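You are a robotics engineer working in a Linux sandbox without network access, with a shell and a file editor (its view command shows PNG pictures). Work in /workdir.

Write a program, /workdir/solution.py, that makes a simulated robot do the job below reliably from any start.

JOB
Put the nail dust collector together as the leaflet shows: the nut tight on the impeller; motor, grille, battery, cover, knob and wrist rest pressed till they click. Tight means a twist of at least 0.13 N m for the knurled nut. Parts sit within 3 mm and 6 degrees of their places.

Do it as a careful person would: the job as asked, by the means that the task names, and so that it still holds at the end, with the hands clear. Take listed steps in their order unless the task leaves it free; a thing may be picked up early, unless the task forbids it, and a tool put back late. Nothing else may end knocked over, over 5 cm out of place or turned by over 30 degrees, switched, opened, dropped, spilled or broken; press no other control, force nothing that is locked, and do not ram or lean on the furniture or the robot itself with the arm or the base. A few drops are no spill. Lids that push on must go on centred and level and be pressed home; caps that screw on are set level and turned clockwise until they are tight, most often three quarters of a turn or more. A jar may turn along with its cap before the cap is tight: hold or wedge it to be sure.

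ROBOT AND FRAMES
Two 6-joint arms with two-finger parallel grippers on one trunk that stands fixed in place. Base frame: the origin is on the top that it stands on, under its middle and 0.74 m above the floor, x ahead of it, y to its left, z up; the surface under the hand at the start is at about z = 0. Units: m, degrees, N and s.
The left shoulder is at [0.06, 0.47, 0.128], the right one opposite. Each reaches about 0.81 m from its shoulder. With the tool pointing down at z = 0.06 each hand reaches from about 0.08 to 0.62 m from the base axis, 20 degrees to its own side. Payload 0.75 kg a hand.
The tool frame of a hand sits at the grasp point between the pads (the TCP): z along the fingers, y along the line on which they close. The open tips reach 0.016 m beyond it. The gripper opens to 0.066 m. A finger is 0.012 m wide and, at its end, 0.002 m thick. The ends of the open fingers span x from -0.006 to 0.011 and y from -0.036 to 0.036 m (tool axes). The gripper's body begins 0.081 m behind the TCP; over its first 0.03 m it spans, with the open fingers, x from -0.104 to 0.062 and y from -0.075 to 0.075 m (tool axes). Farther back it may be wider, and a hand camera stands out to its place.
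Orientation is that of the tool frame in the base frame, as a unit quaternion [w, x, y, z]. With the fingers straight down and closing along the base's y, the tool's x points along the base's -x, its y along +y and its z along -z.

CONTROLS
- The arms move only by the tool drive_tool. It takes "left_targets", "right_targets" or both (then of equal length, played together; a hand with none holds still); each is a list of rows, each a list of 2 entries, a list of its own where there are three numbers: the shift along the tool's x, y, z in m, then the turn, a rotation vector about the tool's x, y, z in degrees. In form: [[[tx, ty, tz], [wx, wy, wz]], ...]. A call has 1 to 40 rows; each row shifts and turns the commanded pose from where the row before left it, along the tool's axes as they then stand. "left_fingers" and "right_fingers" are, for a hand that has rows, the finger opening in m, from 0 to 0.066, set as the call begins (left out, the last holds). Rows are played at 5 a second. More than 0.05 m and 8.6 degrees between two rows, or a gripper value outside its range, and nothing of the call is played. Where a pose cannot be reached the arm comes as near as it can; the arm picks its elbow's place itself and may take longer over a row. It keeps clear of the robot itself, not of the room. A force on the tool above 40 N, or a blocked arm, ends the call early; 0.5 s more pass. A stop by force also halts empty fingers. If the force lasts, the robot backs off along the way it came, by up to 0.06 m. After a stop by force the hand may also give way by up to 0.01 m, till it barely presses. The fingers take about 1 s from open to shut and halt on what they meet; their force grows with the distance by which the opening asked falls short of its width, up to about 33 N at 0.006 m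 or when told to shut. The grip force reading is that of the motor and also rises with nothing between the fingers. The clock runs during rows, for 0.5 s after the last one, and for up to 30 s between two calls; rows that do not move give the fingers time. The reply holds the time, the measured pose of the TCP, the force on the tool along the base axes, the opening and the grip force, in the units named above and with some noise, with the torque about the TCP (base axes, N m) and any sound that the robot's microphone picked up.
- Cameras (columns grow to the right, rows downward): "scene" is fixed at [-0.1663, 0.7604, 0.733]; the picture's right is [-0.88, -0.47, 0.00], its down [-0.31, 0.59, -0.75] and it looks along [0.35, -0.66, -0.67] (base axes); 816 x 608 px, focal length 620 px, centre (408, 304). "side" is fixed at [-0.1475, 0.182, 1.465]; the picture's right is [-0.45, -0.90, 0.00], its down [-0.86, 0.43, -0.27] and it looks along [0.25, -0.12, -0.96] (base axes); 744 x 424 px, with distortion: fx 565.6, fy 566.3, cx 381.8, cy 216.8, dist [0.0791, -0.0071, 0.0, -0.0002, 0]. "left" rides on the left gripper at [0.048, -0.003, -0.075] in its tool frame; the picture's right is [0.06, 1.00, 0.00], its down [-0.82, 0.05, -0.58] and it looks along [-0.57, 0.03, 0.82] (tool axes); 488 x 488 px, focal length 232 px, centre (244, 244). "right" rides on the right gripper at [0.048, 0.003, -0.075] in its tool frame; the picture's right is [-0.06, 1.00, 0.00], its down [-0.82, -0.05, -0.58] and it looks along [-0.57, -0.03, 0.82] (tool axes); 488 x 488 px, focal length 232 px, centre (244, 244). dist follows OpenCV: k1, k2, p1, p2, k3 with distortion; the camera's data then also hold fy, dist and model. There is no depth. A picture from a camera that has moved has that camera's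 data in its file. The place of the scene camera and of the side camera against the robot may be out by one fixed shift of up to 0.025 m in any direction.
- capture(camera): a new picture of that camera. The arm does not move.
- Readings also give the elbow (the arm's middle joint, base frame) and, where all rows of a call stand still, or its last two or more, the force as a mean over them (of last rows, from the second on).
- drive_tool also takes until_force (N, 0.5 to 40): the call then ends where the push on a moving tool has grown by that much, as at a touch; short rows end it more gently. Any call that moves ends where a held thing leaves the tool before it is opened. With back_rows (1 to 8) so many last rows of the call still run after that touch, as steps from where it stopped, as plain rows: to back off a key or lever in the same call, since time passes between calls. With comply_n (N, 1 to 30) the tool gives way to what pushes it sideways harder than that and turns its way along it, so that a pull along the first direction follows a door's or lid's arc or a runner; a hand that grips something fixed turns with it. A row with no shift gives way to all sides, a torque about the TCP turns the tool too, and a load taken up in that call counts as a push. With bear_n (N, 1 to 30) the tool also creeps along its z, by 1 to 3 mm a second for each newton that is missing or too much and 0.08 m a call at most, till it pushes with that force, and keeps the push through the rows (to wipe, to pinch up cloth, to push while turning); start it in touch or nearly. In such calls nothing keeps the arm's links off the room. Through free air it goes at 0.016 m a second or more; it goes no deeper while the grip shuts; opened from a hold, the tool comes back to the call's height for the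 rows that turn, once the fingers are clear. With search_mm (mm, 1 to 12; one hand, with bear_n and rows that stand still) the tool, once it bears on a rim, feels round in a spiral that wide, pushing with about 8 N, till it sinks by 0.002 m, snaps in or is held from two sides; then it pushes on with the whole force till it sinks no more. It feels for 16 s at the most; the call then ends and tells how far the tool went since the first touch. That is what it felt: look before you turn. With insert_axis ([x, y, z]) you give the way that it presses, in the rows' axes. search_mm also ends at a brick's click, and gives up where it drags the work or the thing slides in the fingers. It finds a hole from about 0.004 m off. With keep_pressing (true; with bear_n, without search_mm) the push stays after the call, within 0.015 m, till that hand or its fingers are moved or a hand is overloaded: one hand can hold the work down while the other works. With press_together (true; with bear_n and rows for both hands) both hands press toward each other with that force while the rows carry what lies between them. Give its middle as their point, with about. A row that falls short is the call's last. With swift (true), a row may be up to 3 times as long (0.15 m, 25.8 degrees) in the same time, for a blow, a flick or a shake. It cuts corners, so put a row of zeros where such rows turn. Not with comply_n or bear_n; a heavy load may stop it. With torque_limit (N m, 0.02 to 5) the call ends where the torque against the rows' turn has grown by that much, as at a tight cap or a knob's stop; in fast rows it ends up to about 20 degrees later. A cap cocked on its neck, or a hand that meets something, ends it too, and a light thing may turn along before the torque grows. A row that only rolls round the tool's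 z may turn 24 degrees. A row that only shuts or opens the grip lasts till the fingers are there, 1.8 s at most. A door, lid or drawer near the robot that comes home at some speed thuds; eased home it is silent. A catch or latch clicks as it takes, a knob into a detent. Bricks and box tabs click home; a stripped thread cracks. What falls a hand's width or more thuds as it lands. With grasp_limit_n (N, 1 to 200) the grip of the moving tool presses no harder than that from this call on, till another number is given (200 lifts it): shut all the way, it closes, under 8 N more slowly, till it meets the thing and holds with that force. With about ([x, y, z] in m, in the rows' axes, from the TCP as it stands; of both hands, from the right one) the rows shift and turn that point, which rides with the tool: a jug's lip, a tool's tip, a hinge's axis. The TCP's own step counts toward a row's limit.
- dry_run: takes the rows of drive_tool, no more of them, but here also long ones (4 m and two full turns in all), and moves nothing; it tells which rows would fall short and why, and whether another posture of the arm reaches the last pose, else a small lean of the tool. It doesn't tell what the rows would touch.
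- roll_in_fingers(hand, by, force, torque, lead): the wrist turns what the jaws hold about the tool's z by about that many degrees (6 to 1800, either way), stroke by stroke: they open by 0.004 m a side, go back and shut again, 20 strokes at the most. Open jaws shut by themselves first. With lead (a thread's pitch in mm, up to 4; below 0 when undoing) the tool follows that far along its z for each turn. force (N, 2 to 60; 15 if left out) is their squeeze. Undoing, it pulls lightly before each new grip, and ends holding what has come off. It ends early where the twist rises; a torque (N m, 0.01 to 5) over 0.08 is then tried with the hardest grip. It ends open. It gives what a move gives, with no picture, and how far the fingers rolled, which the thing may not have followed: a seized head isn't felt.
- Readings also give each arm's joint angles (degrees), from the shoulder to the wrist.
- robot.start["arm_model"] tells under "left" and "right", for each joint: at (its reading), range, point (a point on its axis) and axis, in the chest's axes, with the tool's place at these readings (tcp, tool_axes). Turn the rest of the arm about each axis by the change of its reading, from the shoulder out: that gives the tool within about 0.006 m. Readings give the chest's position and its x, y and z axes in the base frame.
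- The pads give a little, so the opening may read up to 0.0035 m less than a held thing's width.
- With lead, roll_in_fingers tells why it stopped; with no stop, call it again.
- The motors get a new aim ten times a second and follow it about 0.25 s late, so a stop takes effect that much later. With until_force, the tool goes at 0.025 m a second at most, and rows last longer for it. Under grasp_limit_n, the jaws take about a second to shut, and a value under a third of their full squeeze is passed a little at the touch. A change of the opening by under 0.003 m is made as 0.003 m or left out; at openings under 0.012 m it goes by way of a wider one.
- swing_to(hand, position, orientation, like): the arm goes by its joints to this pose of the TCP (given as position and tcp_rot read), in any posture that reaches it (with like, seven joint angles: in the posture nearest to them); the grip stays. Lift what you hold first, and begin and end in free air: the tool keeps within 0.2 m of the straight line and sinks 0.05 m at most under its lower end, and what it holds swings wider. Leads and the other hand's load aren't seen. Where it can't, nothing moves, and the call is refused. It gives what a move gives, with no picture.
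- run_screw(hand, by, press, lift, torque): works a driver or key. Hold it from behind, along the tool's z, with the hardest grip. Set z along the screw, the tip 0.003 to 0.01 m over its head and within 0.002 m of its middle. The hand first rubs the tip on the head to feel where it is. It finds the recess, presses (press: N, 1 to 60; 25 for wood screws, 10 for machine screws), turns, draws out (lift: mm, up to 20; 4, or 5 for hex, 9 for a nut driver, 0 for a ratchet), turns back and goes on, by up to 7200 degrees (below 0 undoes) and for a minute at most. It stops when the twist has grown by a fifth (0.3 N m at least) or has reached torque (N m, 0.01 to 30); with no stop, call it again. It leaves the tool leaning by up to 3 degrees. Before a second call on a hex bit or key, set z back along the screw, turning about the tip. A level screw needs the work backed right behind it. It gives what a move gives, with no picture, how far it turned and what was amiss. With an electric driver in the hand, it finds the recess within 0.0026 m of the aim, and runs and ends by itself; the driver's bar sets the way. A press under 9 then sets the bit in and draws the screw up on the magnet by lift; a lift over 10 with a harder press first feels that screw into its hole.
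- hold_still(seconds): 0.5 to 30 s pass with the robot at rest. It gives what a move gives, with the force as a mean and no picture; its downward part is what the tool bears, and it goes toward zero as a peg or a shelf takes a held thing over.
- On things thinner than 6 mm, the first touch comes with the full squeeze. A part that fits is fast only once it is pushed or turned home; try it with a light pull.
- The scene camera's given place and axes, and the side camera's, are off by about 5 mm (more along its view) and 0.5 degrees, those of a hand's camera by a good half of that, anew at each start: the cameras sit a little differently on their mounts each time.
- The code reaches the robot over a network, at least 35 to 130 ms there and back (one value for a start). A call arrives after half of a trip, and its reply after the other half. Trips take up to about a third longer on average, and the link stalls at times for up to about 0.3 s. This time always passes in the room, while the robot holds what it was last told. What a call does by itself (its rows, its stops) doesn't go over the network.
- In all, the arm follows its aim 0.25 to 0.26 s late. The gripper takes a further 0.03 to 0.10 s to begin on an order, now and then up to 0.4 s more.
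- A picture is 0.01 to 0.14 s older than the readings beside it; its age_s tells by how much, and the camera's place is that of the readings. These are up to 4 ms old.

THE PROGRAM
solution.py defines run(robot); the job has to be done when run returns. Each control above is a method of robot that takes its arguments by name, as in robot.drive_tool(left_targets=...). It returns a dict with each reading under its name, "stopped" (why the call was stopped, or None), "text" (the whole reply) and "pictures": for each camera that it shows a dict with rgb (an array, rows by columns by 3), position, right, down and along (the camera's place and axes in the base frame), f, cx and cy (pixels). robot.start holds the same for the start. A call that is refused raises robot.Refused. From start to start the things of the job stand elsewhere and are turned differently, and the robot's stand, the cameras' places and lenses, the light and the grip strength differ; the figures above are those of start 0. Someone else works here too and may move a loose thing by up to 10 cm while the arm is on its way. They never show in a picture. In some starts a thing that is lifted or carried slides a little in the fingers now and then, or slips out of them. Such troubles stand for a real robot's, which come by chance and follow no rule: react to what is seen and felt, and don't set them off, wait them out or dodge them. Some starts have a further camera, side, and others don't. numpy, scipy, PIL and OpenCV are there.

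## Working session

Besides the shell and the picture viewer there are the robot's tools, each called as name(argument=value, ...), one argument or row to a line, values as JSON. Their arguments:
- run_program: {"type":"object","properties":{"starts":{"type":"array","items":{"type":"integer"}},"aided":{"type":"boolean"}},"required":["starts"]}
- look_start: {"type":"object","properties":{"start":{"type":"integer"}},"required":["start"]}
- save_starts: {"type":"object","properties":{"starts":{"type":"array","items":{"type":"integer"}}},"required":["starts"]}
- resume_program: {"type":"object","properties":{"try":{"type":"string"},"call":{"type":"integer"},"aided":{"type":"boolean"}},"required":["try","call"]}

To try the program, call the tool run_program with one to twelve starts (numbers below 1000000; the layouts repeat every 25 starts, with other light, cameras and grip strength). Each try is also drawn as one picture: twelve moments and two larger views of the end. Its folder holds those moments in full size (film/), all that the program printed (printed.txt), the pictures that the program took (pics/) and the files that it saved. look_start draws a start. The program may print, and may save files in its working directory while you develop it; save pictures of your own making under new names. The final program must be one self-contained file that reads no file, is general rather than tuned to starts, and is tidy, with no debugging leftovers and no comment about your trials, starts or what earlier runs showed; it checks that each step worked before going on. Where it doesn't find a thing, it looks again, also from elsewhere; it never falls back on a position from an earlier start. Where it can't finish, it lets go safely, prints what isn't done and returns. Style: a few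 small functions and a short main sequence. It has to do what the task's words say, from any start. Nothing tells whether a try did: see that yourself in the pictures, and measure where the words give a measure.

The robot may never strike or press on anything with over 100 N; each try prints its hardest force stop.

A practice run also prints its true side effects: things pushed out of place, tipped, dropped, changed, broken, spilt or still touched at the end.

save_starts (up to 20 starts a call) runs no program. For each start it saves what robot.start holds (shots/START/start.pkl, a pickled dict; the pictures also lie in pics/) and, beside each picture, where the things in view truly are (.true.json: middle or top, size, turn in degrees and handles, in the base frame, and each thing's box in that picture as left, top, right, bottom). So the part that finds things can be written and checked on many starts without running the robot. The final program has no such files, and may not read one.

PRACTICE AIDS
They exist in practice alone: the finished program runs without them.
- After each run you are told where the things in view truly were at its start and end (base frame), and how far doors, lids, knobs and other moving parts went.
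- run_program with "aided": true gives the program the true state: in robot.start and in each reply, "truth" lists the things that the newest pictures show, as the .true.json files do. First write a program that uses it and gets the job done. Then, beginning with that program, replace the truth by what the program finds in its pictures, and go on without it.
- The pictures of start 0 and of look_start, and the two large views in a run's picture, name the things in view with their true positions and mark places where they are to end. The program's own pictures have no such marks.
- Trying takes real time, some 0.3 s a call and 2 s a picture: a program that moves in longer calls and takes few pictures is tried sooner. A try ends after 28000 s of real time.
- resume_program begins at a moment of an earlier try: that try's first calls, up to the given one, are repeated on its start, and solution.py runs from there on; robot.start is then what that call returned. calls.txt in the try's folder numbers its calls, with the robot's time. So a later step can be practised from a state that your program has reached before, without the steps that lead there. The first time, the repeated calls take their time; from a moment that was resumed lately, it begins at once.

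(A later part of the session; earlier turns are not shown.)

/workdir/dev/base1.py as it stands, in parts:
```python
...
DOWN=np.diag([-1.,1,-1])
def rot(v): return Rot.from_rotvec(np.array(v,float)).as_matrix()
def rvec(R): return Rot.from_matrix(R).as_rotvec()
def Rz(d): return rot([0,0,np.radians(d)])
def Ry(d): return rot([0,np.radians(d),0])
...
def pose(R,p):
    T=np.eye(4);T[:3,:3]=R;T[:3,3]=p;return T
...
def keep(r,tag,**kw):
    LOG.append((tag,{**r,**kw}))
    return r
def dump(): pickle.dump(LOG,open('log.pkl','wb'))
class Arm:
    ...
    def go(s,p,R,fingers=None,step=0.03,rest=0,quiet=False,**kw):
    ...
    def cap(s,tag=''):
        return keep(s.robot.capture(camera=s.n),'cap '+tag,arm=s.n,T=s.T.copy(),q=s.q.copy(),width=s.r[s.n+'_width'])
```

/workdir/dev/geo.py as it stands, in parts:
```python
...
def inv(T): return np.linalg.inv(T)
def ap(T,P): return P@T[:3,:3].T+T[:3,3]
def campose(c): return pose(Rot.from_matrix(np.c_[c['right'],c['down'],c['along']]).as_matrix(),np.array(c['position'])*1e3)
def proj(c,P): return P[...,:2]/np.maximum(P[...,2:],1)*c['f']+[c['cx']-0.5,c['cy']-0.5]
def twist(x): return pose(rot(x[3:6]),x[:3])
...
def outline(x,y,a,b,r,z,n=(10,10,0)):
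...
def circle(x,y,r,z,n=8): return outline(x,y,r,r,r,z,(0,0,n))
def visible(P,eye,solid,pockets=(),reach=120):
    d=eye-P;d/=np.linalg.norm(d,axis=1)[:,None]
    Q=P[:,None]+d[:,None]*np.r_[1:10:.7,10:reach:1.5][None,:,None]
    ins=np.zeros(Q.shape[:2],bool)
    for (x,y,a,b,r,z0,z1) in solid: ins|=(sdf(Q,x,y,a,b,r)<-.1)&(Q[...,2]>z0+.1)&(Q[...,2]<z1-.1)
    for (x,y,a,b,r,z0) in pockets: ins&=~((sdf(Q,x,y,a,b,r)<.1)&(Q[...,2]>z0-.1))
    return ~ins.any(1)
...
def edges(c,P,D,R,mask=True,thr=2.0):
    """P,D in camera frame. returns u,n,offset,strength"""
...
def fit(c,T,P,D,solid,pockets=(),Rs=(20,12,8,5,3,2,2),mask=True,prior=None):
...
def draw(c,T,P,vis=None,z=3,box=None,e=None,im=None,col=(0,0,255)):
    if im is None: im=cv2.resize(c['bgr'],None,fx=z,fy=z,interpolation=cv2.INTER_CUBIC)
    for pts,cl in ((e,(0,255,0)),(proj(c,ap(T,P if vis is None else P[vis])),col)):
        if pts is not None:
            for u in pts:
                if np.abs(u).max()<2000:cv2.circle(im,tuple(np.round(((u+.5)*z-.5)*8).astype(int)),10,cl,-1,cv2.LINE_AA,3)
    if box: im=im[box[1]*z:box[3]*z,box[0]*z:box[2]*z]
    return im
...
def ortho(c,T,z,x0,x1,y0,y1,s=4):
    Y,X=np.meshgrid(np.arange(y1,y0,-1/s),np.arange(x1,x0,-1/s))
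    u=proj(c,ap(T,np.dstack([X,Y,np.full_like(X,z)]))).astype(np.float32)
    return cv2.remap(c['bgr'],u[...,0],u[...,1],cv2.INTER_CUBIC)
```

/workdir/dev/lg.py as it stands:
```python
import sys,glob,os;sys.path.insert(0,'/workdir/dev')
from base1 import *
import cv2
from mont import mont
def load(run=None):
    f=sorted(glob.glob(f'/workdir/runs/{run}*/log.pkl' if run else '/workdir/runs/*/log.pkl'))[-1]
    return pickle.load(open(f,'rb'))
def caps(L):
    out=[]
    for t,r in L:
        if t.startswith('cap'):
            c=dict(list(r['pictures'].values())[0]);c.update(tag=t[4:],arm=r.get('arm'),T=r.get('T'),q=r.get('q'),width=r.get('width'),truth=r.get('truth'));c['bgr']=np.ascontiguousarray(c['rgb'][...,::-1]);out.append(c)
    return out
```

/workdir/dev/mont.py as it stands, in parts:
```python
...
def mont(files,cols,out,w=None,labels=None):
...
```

View /workdir/dev/m.png

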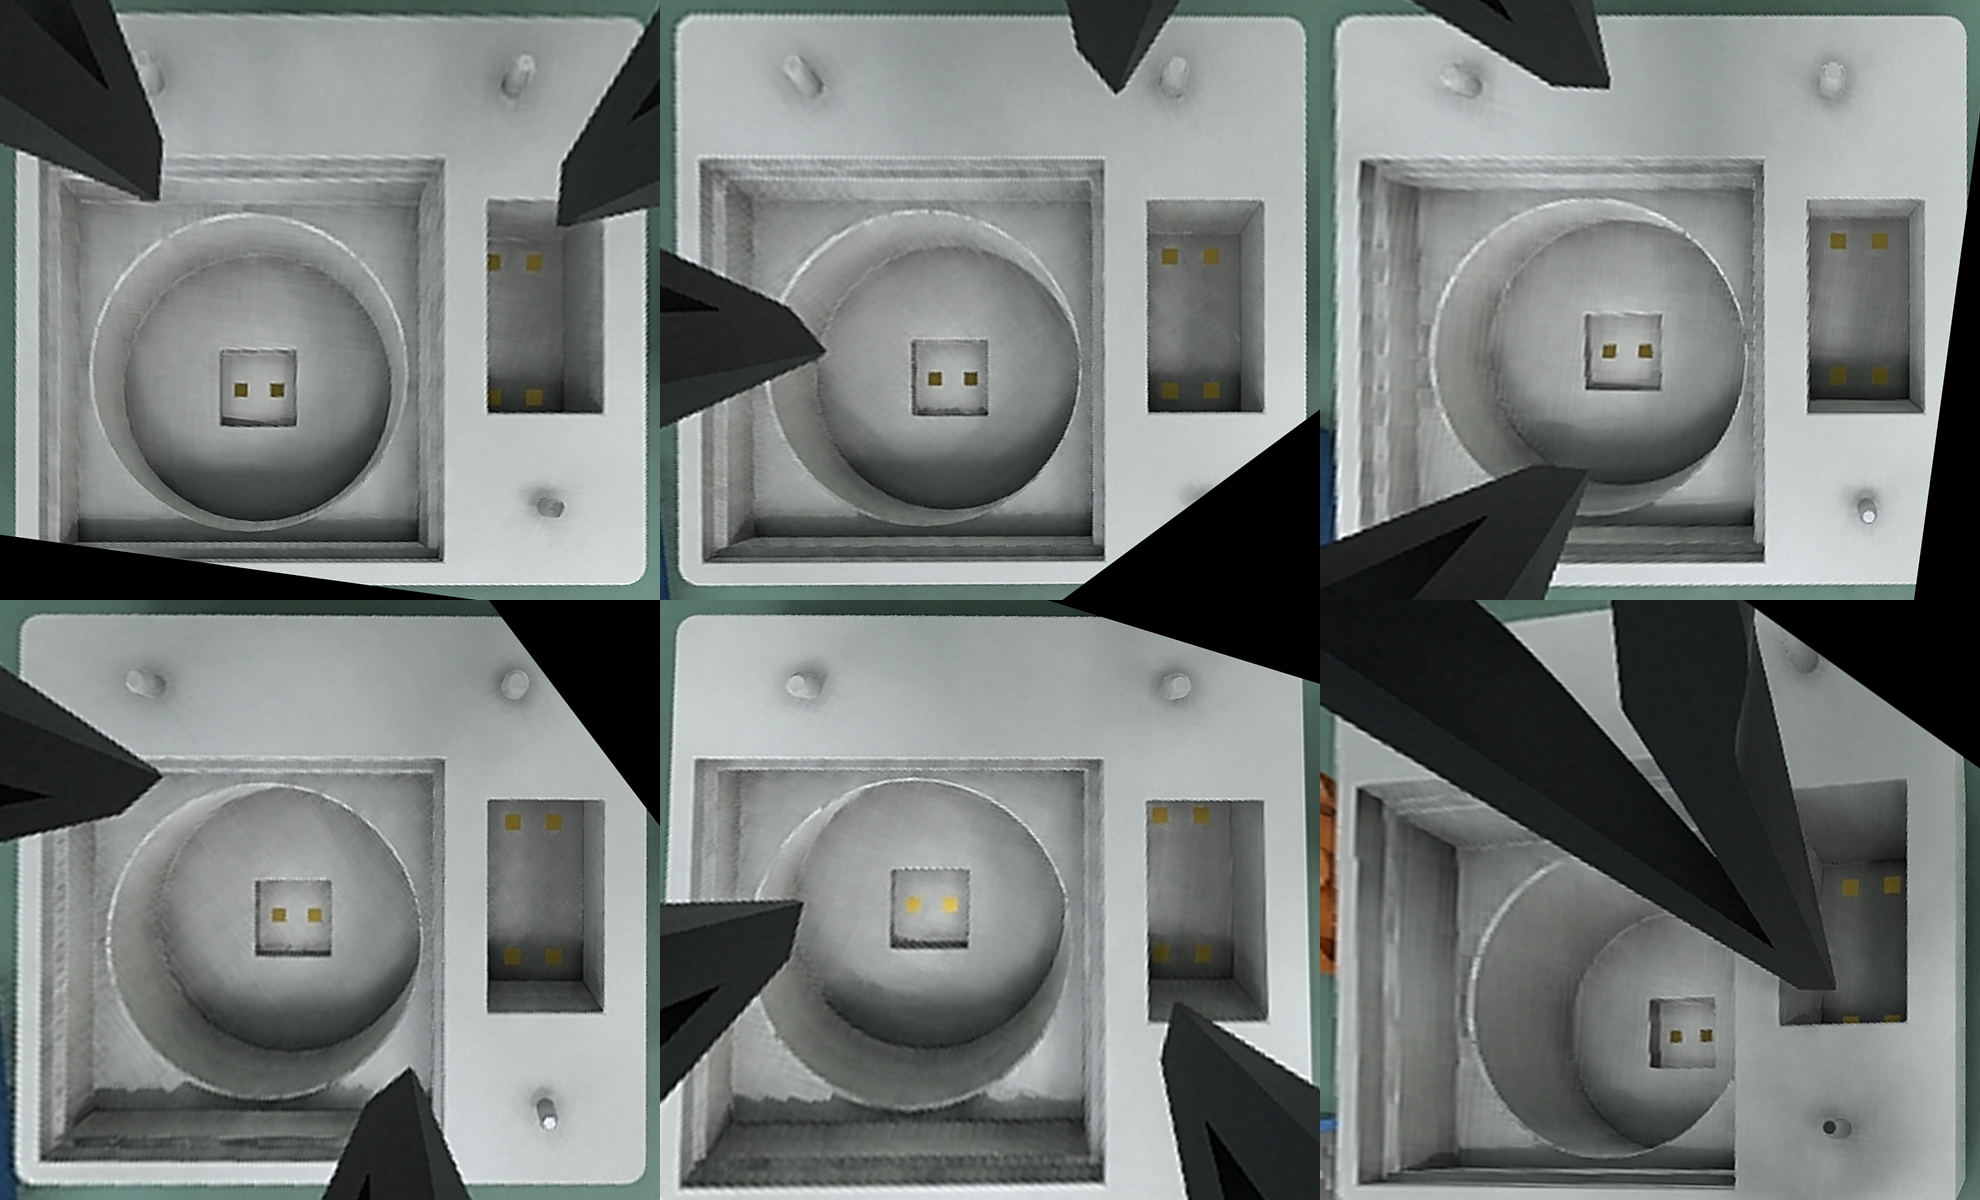

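```bash
cd /workdir; cat > dev/ba.py <<'E'
from geo import *
def ba(views,Ts,model,p0,free,Rs=(4,3,2,2),prior=None,mask=True,fixT=False):
    p=dict(p0)
    for R in Rs:
        P,D,solid,pockets=model(p);obs=[]
        for c,T in zip(views,Ts):
            vis=visible(P,inv(T)[:3,3],solid,pockets)
            e,n,ok,st=edges(c,ap(T,P[vis]),D[vis]@T[:3,:3].T,R,mask)
            obs.append((np.flatnonzero(vis)[ok],e[ok],n[ok],np.sqrt(np.minimum(st[ok],12)/12)))
        def res(x):
            q={**p,**{k:p[k]+v for k,v in zip(free,x)}};P=model(q)[0];out=[x[:len(free)]*.01]
            for j,(c,T,(i,e,n,w)) in enumerate(zip(views,Ts,obs)):
                d=x[len(free)+6*j:][:6];Tn=T@twist(d)
                out.append(w*((proj(c,ap(Tn,P[i]))-e)*n).sum(1))
                if prior:out.append(prior(j,Tn))
                if fixT:out.append(d*1e3)
            return np.concatenate(out)
        r=least_squares(res,np.zeros(len(free)+6*len(views)),loss='cauchy',f_scale=R/6,x_scale=np.r_[np.ones(len(free)),np.tile([1,1,1,.01,.01,.01],len(views))],max_nfev=15)
        p.update({k:p[k]+v for k,v in zip(free,r.x)});Ts=[T@twist(r.x[len(free)+6*j:][:6]) for j,T in enumerate(Ts)]
    cov=np.linalg.pinv(r.jac.T@r.jac)*.25**2
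    print(' '.join(f'{k}={p[k]:.2f}({np.sqrt(cov[i,i]):.2f})' for i,k in enumerate(free)),'med res',np.median(np.abs(r.fun)))
    return p,Ts
def cat(L): return np.vstack([p for p,d in L]),np.vstack([d for p,d in L])
E
cat > dev/h3.py <<'E'
from ba import *
C=caps(load('005'));T0=pickle.load(open('dev/Ts.pkl','rb'))
p0=dict(r=8,gx=-20,gy=29,g=67,bx=-2,by=-72,ba=35.5,bb=19.5,bz=24,wr=58,wz=48,fz=14,s=16.4,cz=9,cs=3,cy=8,kx=27,ky=8.5,ks=3,f=63,fzz=62,wx=-20,wy=29,sx=-20,sy=29)
def model(p,level=2):
    g=type('o',(),p)
    L=[outline(0,0,95,105,g.r,70,(25,25,2)),outline(g.gx,g.gy,g.g,g.g,0,70,(20,20,0)),outline(g.bx,g.by,g.ba,g.bb,0,70,(12,7,0)),
       circle(g.wx,g.wy,g.wr,g.wz,12),circle(g.wx,g.wy,g.wr,g.fz,12),outline(g.sx,g.sy,g.s,g.s,0,g.fz,(6,6,0))]
    L+=[outline(g.sx,g.sy+k*g.cy,g.cs,g.cs,0,g.cz,(1,1,0)) for k in (-1,1)]
    L+=[outline(g.bx+j*g.kx,g.by+k*g.ky,g.ks,g.ks,0,g.bz,(1,1,0)) for k in (-1,1) for j in (-1,1)]
    return *cat(L),[(0,0,95,105,8,0,70)],[(g.gx,g.gy,g.g,g.g,0,g.fzz),(g.gx,g.gy,g.f,g.f,0,g.wz),(g.bx,g.by,g.ba,g.bb,0,g.bz),(g.wx,g.wy,g.wr,g.wr,g.wr,g.fz),(g.sx,g.sy,g.s,g.s,0,g.cz)]
free=[k for k in p0 if k not in('f','fzz')]
ks=[0,2,4,6]
p,Ts=ba([C[k] for k in ks],[T0[k] for k in ks],model,p0,free,Rs=(4,3,2,2))
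TT=dict(zip(ks,Ts))
P,D,solid,pk=model(p)
for k in (1,3,5,7,8,9,10,11,12,22,23,24,25):
    c=C[k];best=None
    prev=max(j for j in TT if j<k)
    E=campose(C[prev])@TT[prev]
    for E in ([E] if k<22 else [pose(Rz(9+a),[277+x,-62+y,0]) for a in(-4,0,4) for x in (-6,6) for y in (-6,6)]):
      for Rs in ((12,8,5,3,2),(5,3,2)):
        T,i,e,n,w,r=fit(c,inv(campose(c))@E,P,D,solid,pk,Rs=Rs)
        s=(np.abs(r)<.4).sum()
        if best is None or s>best[0]:best=(s,T,len(r))
    TT[k]=best[1];W=campose(c)@best[1];print(k,best[0],best[2],W[:3,3],np.degrees(rvec(W[:3,:3])))
ks=list(range(13))
p,Ts=ba([C[k] for k in ks],[TT[k] for k in ks],model,p,free,Rs=(2,2))
TT.update(zip(ks,Ts));pickle.dump((TT,p),open('dev/Ts2.pkl','wb'))
P,D,solid,pk=model(p)
mont([draw(C[k],TT[k],P,visible(P,inv(TT[k])[:3,3],solid,pk),z=2,box=(0,0,488,380)) for k in (7,10,12,23)],2,'dev/m.png')
E
time python3 dev/h3.py
```

```text
r=7.37(0.18) gx=-20.30(0.03) gy=29.98(0.03) g=67.27(0.02) bx=-2.06(0.04) by=-71.24(0.03) ba=35.71(0.03) bb=19.65(0.02) bz=27.84(0.60) wr=57.84(0.04) wz=47.18(0.14) fz=12.36(0.17) s=16.72(0.03) cz=6.83(0.30) cs=2.96(0.05) cy=7.99(0.07) kx=26.55(0.11) ky=8.17(0.14) ks=1.80(0.08) wx=-20.16(0.03) wy=30.04(0.05) sx=-20.11(0.04) sy=29.83(0.06) med res 0.07603747411391545
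1 153 207 [260.3526 -47.6571  -1.4903] [1.8707 1.2532 3.8755]
3 146 195 [260.0192 -46.7893  -2.2444] [1.5445 2.0466 4.0867]
5 143 188 [258.3975 -45.893   -2.9854] [1.1641 2.3485 4.0558]
7 142 196 [256.4565 -46.4842  -3.2038] [0.4055 1.9275 3.8337]
8 265 297 [250.9482 -48.9517  -0.9083] [1.2373 1.4707 4.1324]
9 157 212 [255.5168 -47.4636  -3.0783] [-0.0106  1.5862  3.7748]
10 95 183 [256.5382 -40.5972  -4.7074] [3.482  1.5257 3.8463]
11 83 151 [255.1956 -40.8289  -5.4516] [3.0349 1.8253 3.7396]
12 28 70 [258.2298 -42.041   -6.8573] [ 1.717  -1.0497  2.459 ]
22 153 196 [277.7649 -60.5357   1.2561] [-0.3925  1.3198 11.2814]
23 261 308 [277.1081 -62.5926   0.164 ] [-0.577   1.1303 10.6838]
24 268 322 [277.3566 -65.8839   0.5416] [-0.5799  1.1648 10.6076]
25 141 180 [276.2452 -64.0133  -1.7433] [-0.7135  1.042  11.2566]
r=7.31(0.14) gx=-20.35(0.02) gy=30.01(0.02) g=67.28(0.01) bx=-2.15(0.03) by=-71.25(0.02) ba=35.68(0.03) bb=19.64(0.02) bz=27.58(0.36) wr=57.89(0.02) wz=47.45(0.06) fz=12.75(0.08) s=16.66(0.02) cz=6.65(0.21) cs=2.97(0.02) cy=8.01(0.03) kx=26.75(0.10) ky=8.52(0.10) ks=1.59(0.07) wx=-20.11(0.02) wy=30.00(0.02) sx=-20.15(0.03) sy=29.95(0.03) med res 0.11589387987691396
real	0m23.189s
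user	0m30.893s
sys	0m0.284s
```

View /workdir/dev/m.png

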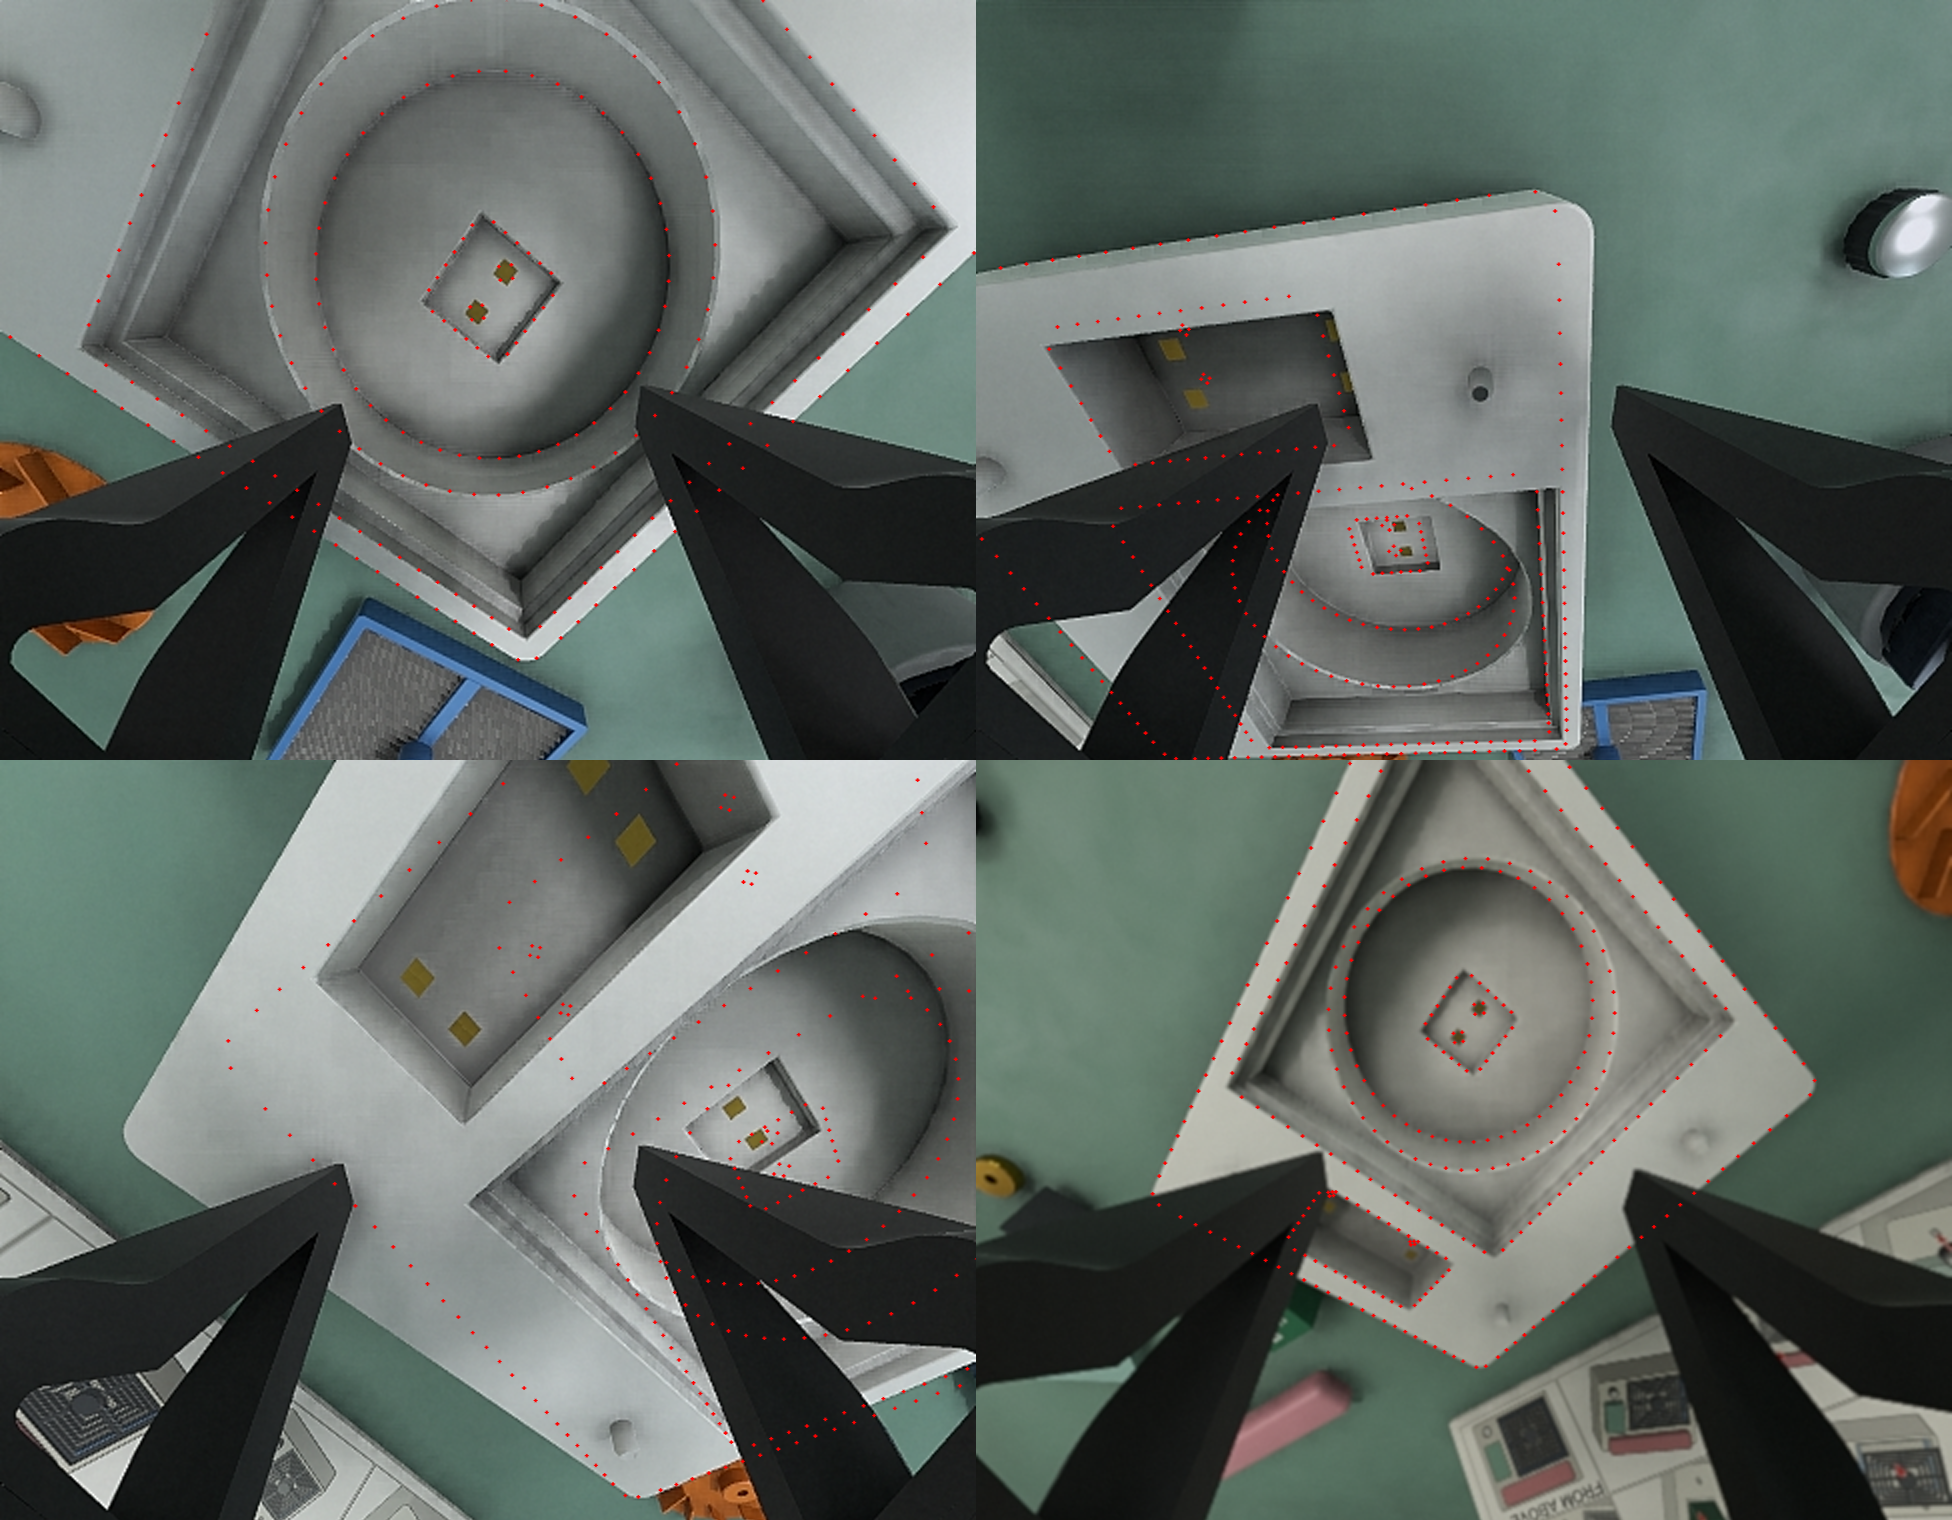

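```bash
cd /workdir; cat > dev/h4.py <<'E'
from ba import *
C=caps(load('005'));TT,p=pickle.load(open('dev/Ts2.pkl','rb'))
p.update(ks=3,bz=27,z0=0,kx=27,ky=8.5)
def model(p):
    g=type('o',(),p)
    L=[outline(0,0,95,105,g.r,70,(25,25,2)),outline(0,0,95,105,g.r,g.z0,(25,25,2)),outline(g.gx,g.gy,g.g,g.g,0,70,(20,20,0)),outline(g.bx,g.by,g.ba,g.bb,0,70,(12,7,0)),outline(g.bx,g.by,g.ba,g.bb,0,g.bz,(12,7,0)),
       circle(g.wx,g.wy,g.wr,g.wz,12),circle(g.wx,g.wy,g.wr,g.fz,12),outline(g.sx,g.sy,g.s,g.s,0,g.fz,(6,6,0))]
    L+=[outline(g.sx,g.sy+k*g.cy,g.cs,g.cs,0,g.cz,(1,1,0)) for k in (-1,1)]
    L+=[outline(g.bx+j*g.kx,g.by+k*g.ky,g.ks,g.ks,0,g.bz+.3,(1,1,0)) for k in (-1,1) for j in (-1,1)]
    return *cat(L),[(0,0,95,105,8,0,70)],[(g.gx,g.gy,g.g,g.g,0,g.fzz),(g.gx,g.gy,g.f,g.f,0,g.wz),(g.bx,g.by,g.ba,g.bb,0,g.bz),(g.wx,g.wy,g.wr,g.wr,g.wr,g.fz),(g.sx,g.sy,g.s,g.s,0,g.cz)]
P,D,solid,pk=model(p)
for k in (10,11,12):
    c=C[k];best=None
    for E in [pose(rot(np.radians([1.5,1.7,0]))@Rz(13+a),[275+x,-59+y,-2]) for a in(-2,2) for x in (-4,0,4) for y in (-4,0,4)]:
        T,i,e,n,w,r=fit(c,inv(campose(c))@E,P,D,solid,pk,Rs=(8,5,3,2))
        s=(np.abs(r)<.4).sum()
        if best is None or s>best[0]:best=(s,T,len(r))
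    TT[k]=best[1];W=campose(c)@best[1];print(k,best[0],best[2],W[:3,3],np.degrees(rvec(W[:3,:3])))
ks=list(range(13))
p,Ts=ba([C[k] for k in ks],[TT[k] for k in ks],model,p,[k for k in p if k not in('f','fzz')],Rs=(3,2,2))
TT.update(zip(ks,Ts));pickle.dump((TT,p),open('dev/Ts3.pkl','wb'))
ims=[];lab=[]
for (x,y),kk in (((-66,-71),(4,6,9,10)),((71,-62),(2,7,11,12)),((71,62),(1,3,2,4))):
    for z in (70,81):
        for k in kk:
            o=ortho(C[k],TT[k],z,x-12,x+12,y-12,y+12,9)
            for v in range(-10,11,2):
                for w in range(-10,11,2):cv2.circle(o,(108+9*v,108+9*w),1+(v==w==0),(0,0,255),-1)
            ims.append(o);lab.append(f'{k} z{z} {x},{y}')
mont(ims,8,'dev/m.png',labels=lab)
# far wall of the recess seen face on
ims=[]
for k,(ax,val) in ((1,(0,47.3)),(5,(1,97.3))):
    Z,S=np.meshgrid(np.arange(74,44,-1/10),np.arange(0,40,1/10),indexing='ij')
    Q=np.dstack([np.full_like(S,val),S+10,Z]) if ax==0 else np.dstack([S-40,np.full_like(S,val),Z])
    u=proj(C[k],ap(TT[k],Q)).astype(np.float32);g=cv2.remap(C[k]['bgr'],u[...,0],u[...,1],cv2.INTER_CUBIC)[...,1].mean(1)
    print(k,inv(TT[k])[:3,3],[(round(74-i/10,1),int(g[i])) for i in range(0,300,7)])
E
time python3 dev/h4.py
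```

```text
10 50 136 [274.8859 -56.0488   0.9512] [ 1.4034  1.397  14.6198]
11 44 101 [279.1662 -57.4141  -3.5636] [ 2.5152 -0.5307 15.5179]
12 141 207 [272.2978 -60.4236  -0.087 ] [ 1.3119  1.0958 12.7902]
r=7.30(0.13) gx=-20.33(0.02) gy=29.99(0.02) g=67.28(0.01) bx=-2.15(0.03) by=-71.21(0.02) ba=35.73(0.03) bb=19.68(0.01) bz=30.09(0.12) wr=57.88(0.02) wz=47.47(0.05) fz=12.78(0.07) s=16.66(0.02) cz=6.46(0.15) cs=2.98(0.02) cy=8.02(0.03) kx=27.71(0.07) ky=8.69(0.05) ks=3.24(0.04) wx=-20.09(0.02) wy=30.00(0.02) sx=-20.13(0.02) sy=29.94(0.03) z0=-6.93(1.04) med res 0.11714717142238948
1 [-19.9118  37.5902 178.5407] [(74.0, 161), (73.3, 161), (72.6, 159), (71.9, 157), (71.2, 168), (70.5, 183), (69.8, 171), (69.1, 145), (68.4, 136), (67.7, 141), (67.0, 143), (66.3, 142), (65.6, 139), (64.9, 137), (64.2, 142), (63.5, 149), (62.8, 147), (62.1, 133), (61.4, 123), (60.7, 124), (60.0, 126), (59.3, 123), (58.6, 120), (57.9, 129), (57.2, 155), (56.5, 180), (55.8, 187), (55.1, 178), (54.4, 171), (53.7, 171), (53.0, 171), (52.3, 172), (51.6, 172), (50.9, 171), (50.2, 170), (49.5, 168), (48.8, 167), (48.1, 165), (47.4, 162), (46.7, 160), (46.0, 158), (45.3, 158), (44.6, 157)]
5 [-23.9552  31.2611 180.525 ] [(74.0, 162), (73.3, 161), (72.6, 161), (71.9, 163), (71.2, 166), (70.5, 160), (69.8, 132), (69.1, 105), (68.4, 102), (67.7, 108), (67.0, 110), (66.3, 109), (65.6, 106), (64.9, 105), (64.2, 109), (63.5, 108), (62.8, 106), (62.1, 109), (61.4, 110), (60.7, 108), (60.0, 108), (59.3, 107), (58.6, 106), (57.9, 108), (57.2, 117), (56.5, 134), (55.8, 145), (55.1, 140), (54.4, 133), (53.7, 133), (53.0, 133), (52.3, 132), (51.6, 131), (50.9, 130), (50.2, 130), (49.5, 128), (48.8, 126), (48.1, 124), (47.4, 121), (46.7, 119), (46.0, 117), (45.3, 115), (44.6, 115)]
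real	0m16.906s
user	0m20.707s
sys	0m0.219s
```

View /workdir/dev/m.png

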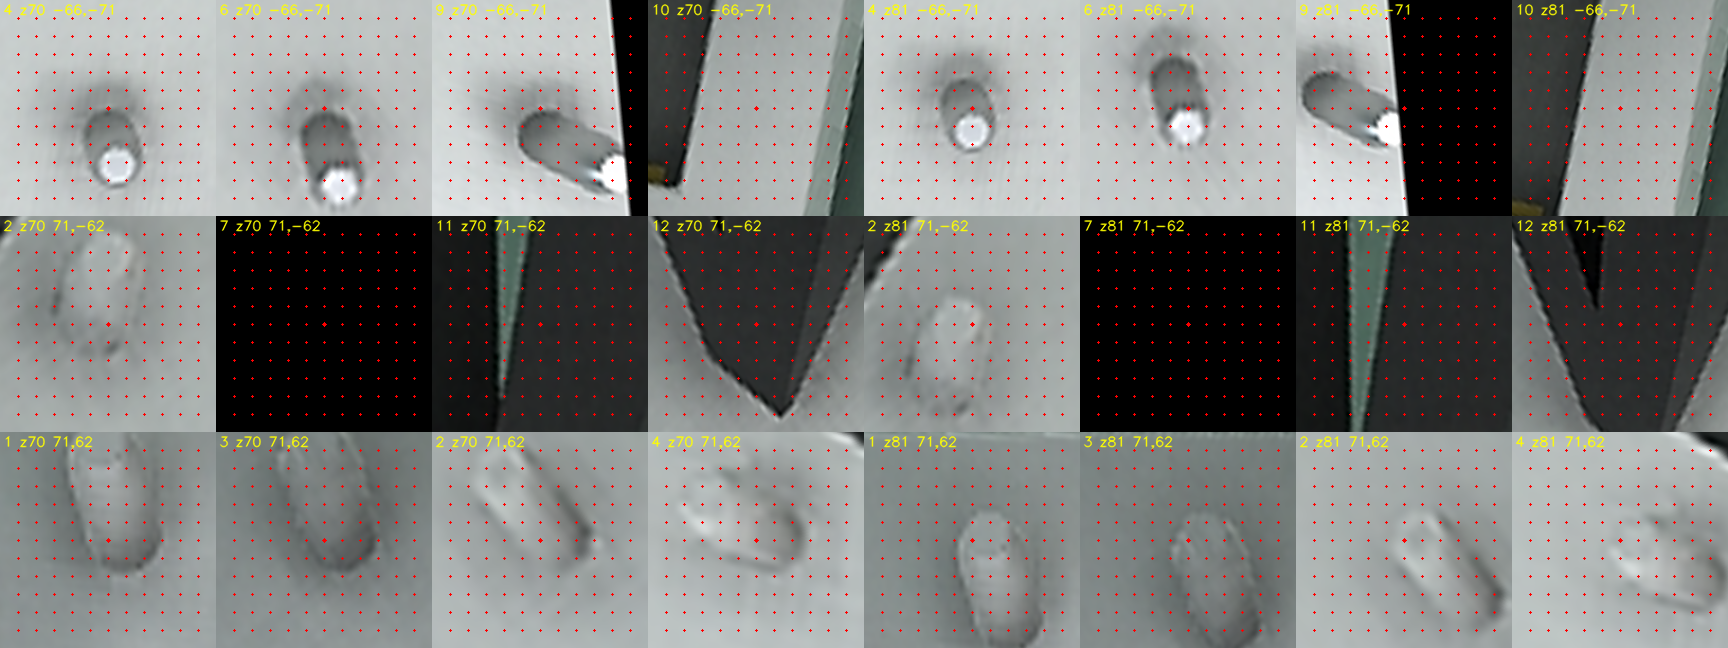

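```bash
cd /workdir; cat dev/base1.py > solution.py; cat >> solution.py <<'E'
def run(robot):
    L=Arm(robot,'left');R=Arm(robot,'right');keep(robot.start,'start')
    H=np.array([t['centre'] for t in robot.start['truth'] if 'housing' in t['name']][0]);H[2]=0.05
    L.go([0.3,0.4,0.25],DOWN,quiet=True);R.go([0.3,-0.4,0.25],DOWN,quiet=True)
    for A,s in ((R,-1),(L,1)):
        for w in (0.066,0.04,0.02,0.0,0.066):
            A.go([0.3,0.4*s,0.25],Ry(20)@DOWN,fingers=w,rest=6,quiet=True)
            if w<0.066:A.cap('F')
        A.cap('F')
        for p,dy in (([.3,.3,.2],0),([.42,.25,.15],10),([.4,.12,.16],-20),([.3,.1,.15],0),([.2,.1,.15],20),([.14,.12,.16],0),([.15,.22,.15],-10),([.25,.25,.14],15),([.27,.18,.25],-30),([.25,.05,.14],-60),([.25,.05,.14],50),([.3,.14,.14],0)):
            p=np.array(p)*[1,s,1];d=H-p;yaw=np.degrees(np.arctan2(d[1],d[0]))+dy
            if np.hypot(*d[:2])<.1: yaw=-s*60+dy
            if A.go(p,Rz(yaw)@Ry(0 if np.hypot(*d[:2])<.2 else -15)@DOWN,quiet=True,rest=2):A.cap('H')
        A.go([0.3,0.4*s,0.25],DOWN,quiet=True)
    dump()
E
```

```text
(no output)
```

run_program(
  starts=[2,11,13],
  aided=true,
)

```text
start 2: the program ran to its end; ended at 102 s after 70 calls; force stops 0; side effects: none; picture: runs/006_start2/film.png
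truly, at the start (base frame, m): fan impeller middle [0.388, 0.235, 0.006], turned -97.0 degrees; pleated filter middle [0.208, 0.275, 0.013], turned 161.0 degrees; fan motor middle [0.406, -0.141, 0.015], turned -76.0 degrees; knurled nut middle [0.271, -0.41, 0.005], turned 12.0 degrees; intake grille middle [0.4, 0.428, 0.009], turned -160.0 degrees; battery pack middle [0.14, -0.171, 0.021], turned 84.0 degrees; battery cover middle [0.231, -0.219, 0.008], turned -165.0 degrees; fan knob middle [0.225, -0.363, 0.008], turned -46.0 degrees; wrist rest middle [0.454, -0.285, 0.013], turned -5.0 degrees; dust collector housing middle [0.26, 0.0, 0.041], turned -90.0 degrees; dust collector leaflet middle [0.6, -0.008, 0.133], turned -91.0 degrees
truly, at the end (base frame, m): fan impeller middle [0.388, 0.235, 0.006], turned -97.0 degrees; pleated filter middle [0.208, 0.275, 0.013], turned 161.0 degrees; fan motor middle [0.406, -0.141, 0.015], turned -76.0 degrees; knurled nut middle [0.271, -0.41, 0.005], turned 12.0 degrees; intake grille middle [0.4, 0.428, 0.009], turned -160.0 degrees; battery pack middle [0.14, -0.171, 0.021], turned 84.0 degrees; battery cover middle [0.231, -0.219, 0.008], turned -165.0 degrees; fan knob middle [0.225, -0.363, 0.008], turned -46.0 degrees; wrist rest middle [0.454, -0.285, 0.013], turned -5.0 degrees; dust collector housing middle [0.26, 0.0, 0.041], turned -90.0 degrees

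start 11: the program ran to its end; ended at 106 s after 70 calls; force stops 0; side effects: none; picture: runs/006_start11/film.png
truly, at the start (base frame, m): fan impeller middle [0.337, 0.238, 0.006], turned 49.0 degrees; pleated filter middle [0.085, 0.253, 0.013], turned 135.0 degrees; fan motor middle [0.32, -0.366, 0.015], turned 26.0 degrees; knurled nut middle [0.147, -0.276, 0.005], turned 122.0 degrees; intake grille middle [0.322, 0.434, 0.009], turned -67.0 degrees; battery pack middle [0.076, -0.223, 0.021], turned 72.0 degrees; battery cover middle [0.168, -0.353, 0.008], turned -144.0 degrees; fan knob middle [0.403, -0.06, 0.008], turned -163.0 degrees; wrist rest middle [0.29, -0.226, 0.013], turned 102.0 degrees; dust collector housing middle [0.21, 0.0, 0.041], turned -90.0 degrees; dust collector leaflet middle [0.554, 0.028, 0.133], turned -90.0 degrees
truly, at the end (base frame, m): fan impeller middle [0.337, 0.238, 0.006], turned 49.0 degrees; pleated filter middle [0.085, 0.253, 0.013], turned 135.0 degrees; fan motor middle [0.32, -0.366, 0.015], turned 26.0 degrees; knurled nut middle [0.147, -0.276, 0.005], turned 122.0 degrees; intake grille middle [0.322, 0.434, 0.009], turned -67.0 degrees; battery pack middle [0.076, -0.223, 0.021], turned 72.0 degrees; battery cover middle [0.168, -0.353, 0.008], turned -144.0 degrees; fan knob middle [0.403, -0.06, 0.008], turned -163.0 degrees; wrist rest middle [0.29, -0.226, 0.013], turned 102.0 degrees

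start 13: the program ran to its end; ended at 102 s after 70 calls; force stops 0; side effects: none; picture: runs/006_start13/film.png
truly, at the start (base frame, m): fan impeller middle [0.34, 0.206, 0.006], turned -79.0 degrees; pleated filter middle [0.178, 0.249, 0.013], turned 17.0 degrees; fan motor middle [0.307, -0.325, 0.015], turned 52.0 degrees; knurled nut middle [0.104, -0.164, 0.005], turned 178.0 degrees; intake grille middle [0.375, 0.382, 0.009], turned 106.0 degrees; battery pack middle [0.219, -0.347, 0.021], turned -141.0 degrees; battery cover middle [0.022, -0.248, 0.008], turned 43.0 degrees; fan knob middle [0.331, -0.208, 0.008], turned 44.0 degrees; wrist rest middle [0.361, -0.066, 0.013], turned 88.0 degrees; dust collector housing middle [0.21, 0.0, 0.041], turned -90.0 degrees; dust collector leaflet middle [0.519, 0.015, 0.133], turned -90.0 degrees
truly, at the end (base frame, m): fan impeller middle [0.34, 0.206, 0.006], turned -79.0 degrees; pleated filter middle [0.178, 0.249, 0.013], turned 17.0 degrees; fan motor middle [0.307, -0.325, 0.015], turned 52.0 degrees; knurled nut middle [0.104, -0.164, 0.005], turned 178.0 degrees; intake grille middle [0.375, 0.382, 0.009], turned 106.0 degrees; battery pack middle [0.219, -0.347, 0.021], turned -141.0 degrees; battery cover middle [0.022, -0.248, 0.008], turned 43.0 degrees; fan knob middle [0.331, -0.208, 0.008], turned 44.0 degrees; wrist rest middle [0.361, -0.066, 0.013], turned 88.0 degrees
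```

```bash
cd /workdir; ls runs
```

```text
003_start0
004_start0
005_start0
006_start11
006_start13
006_start2
```

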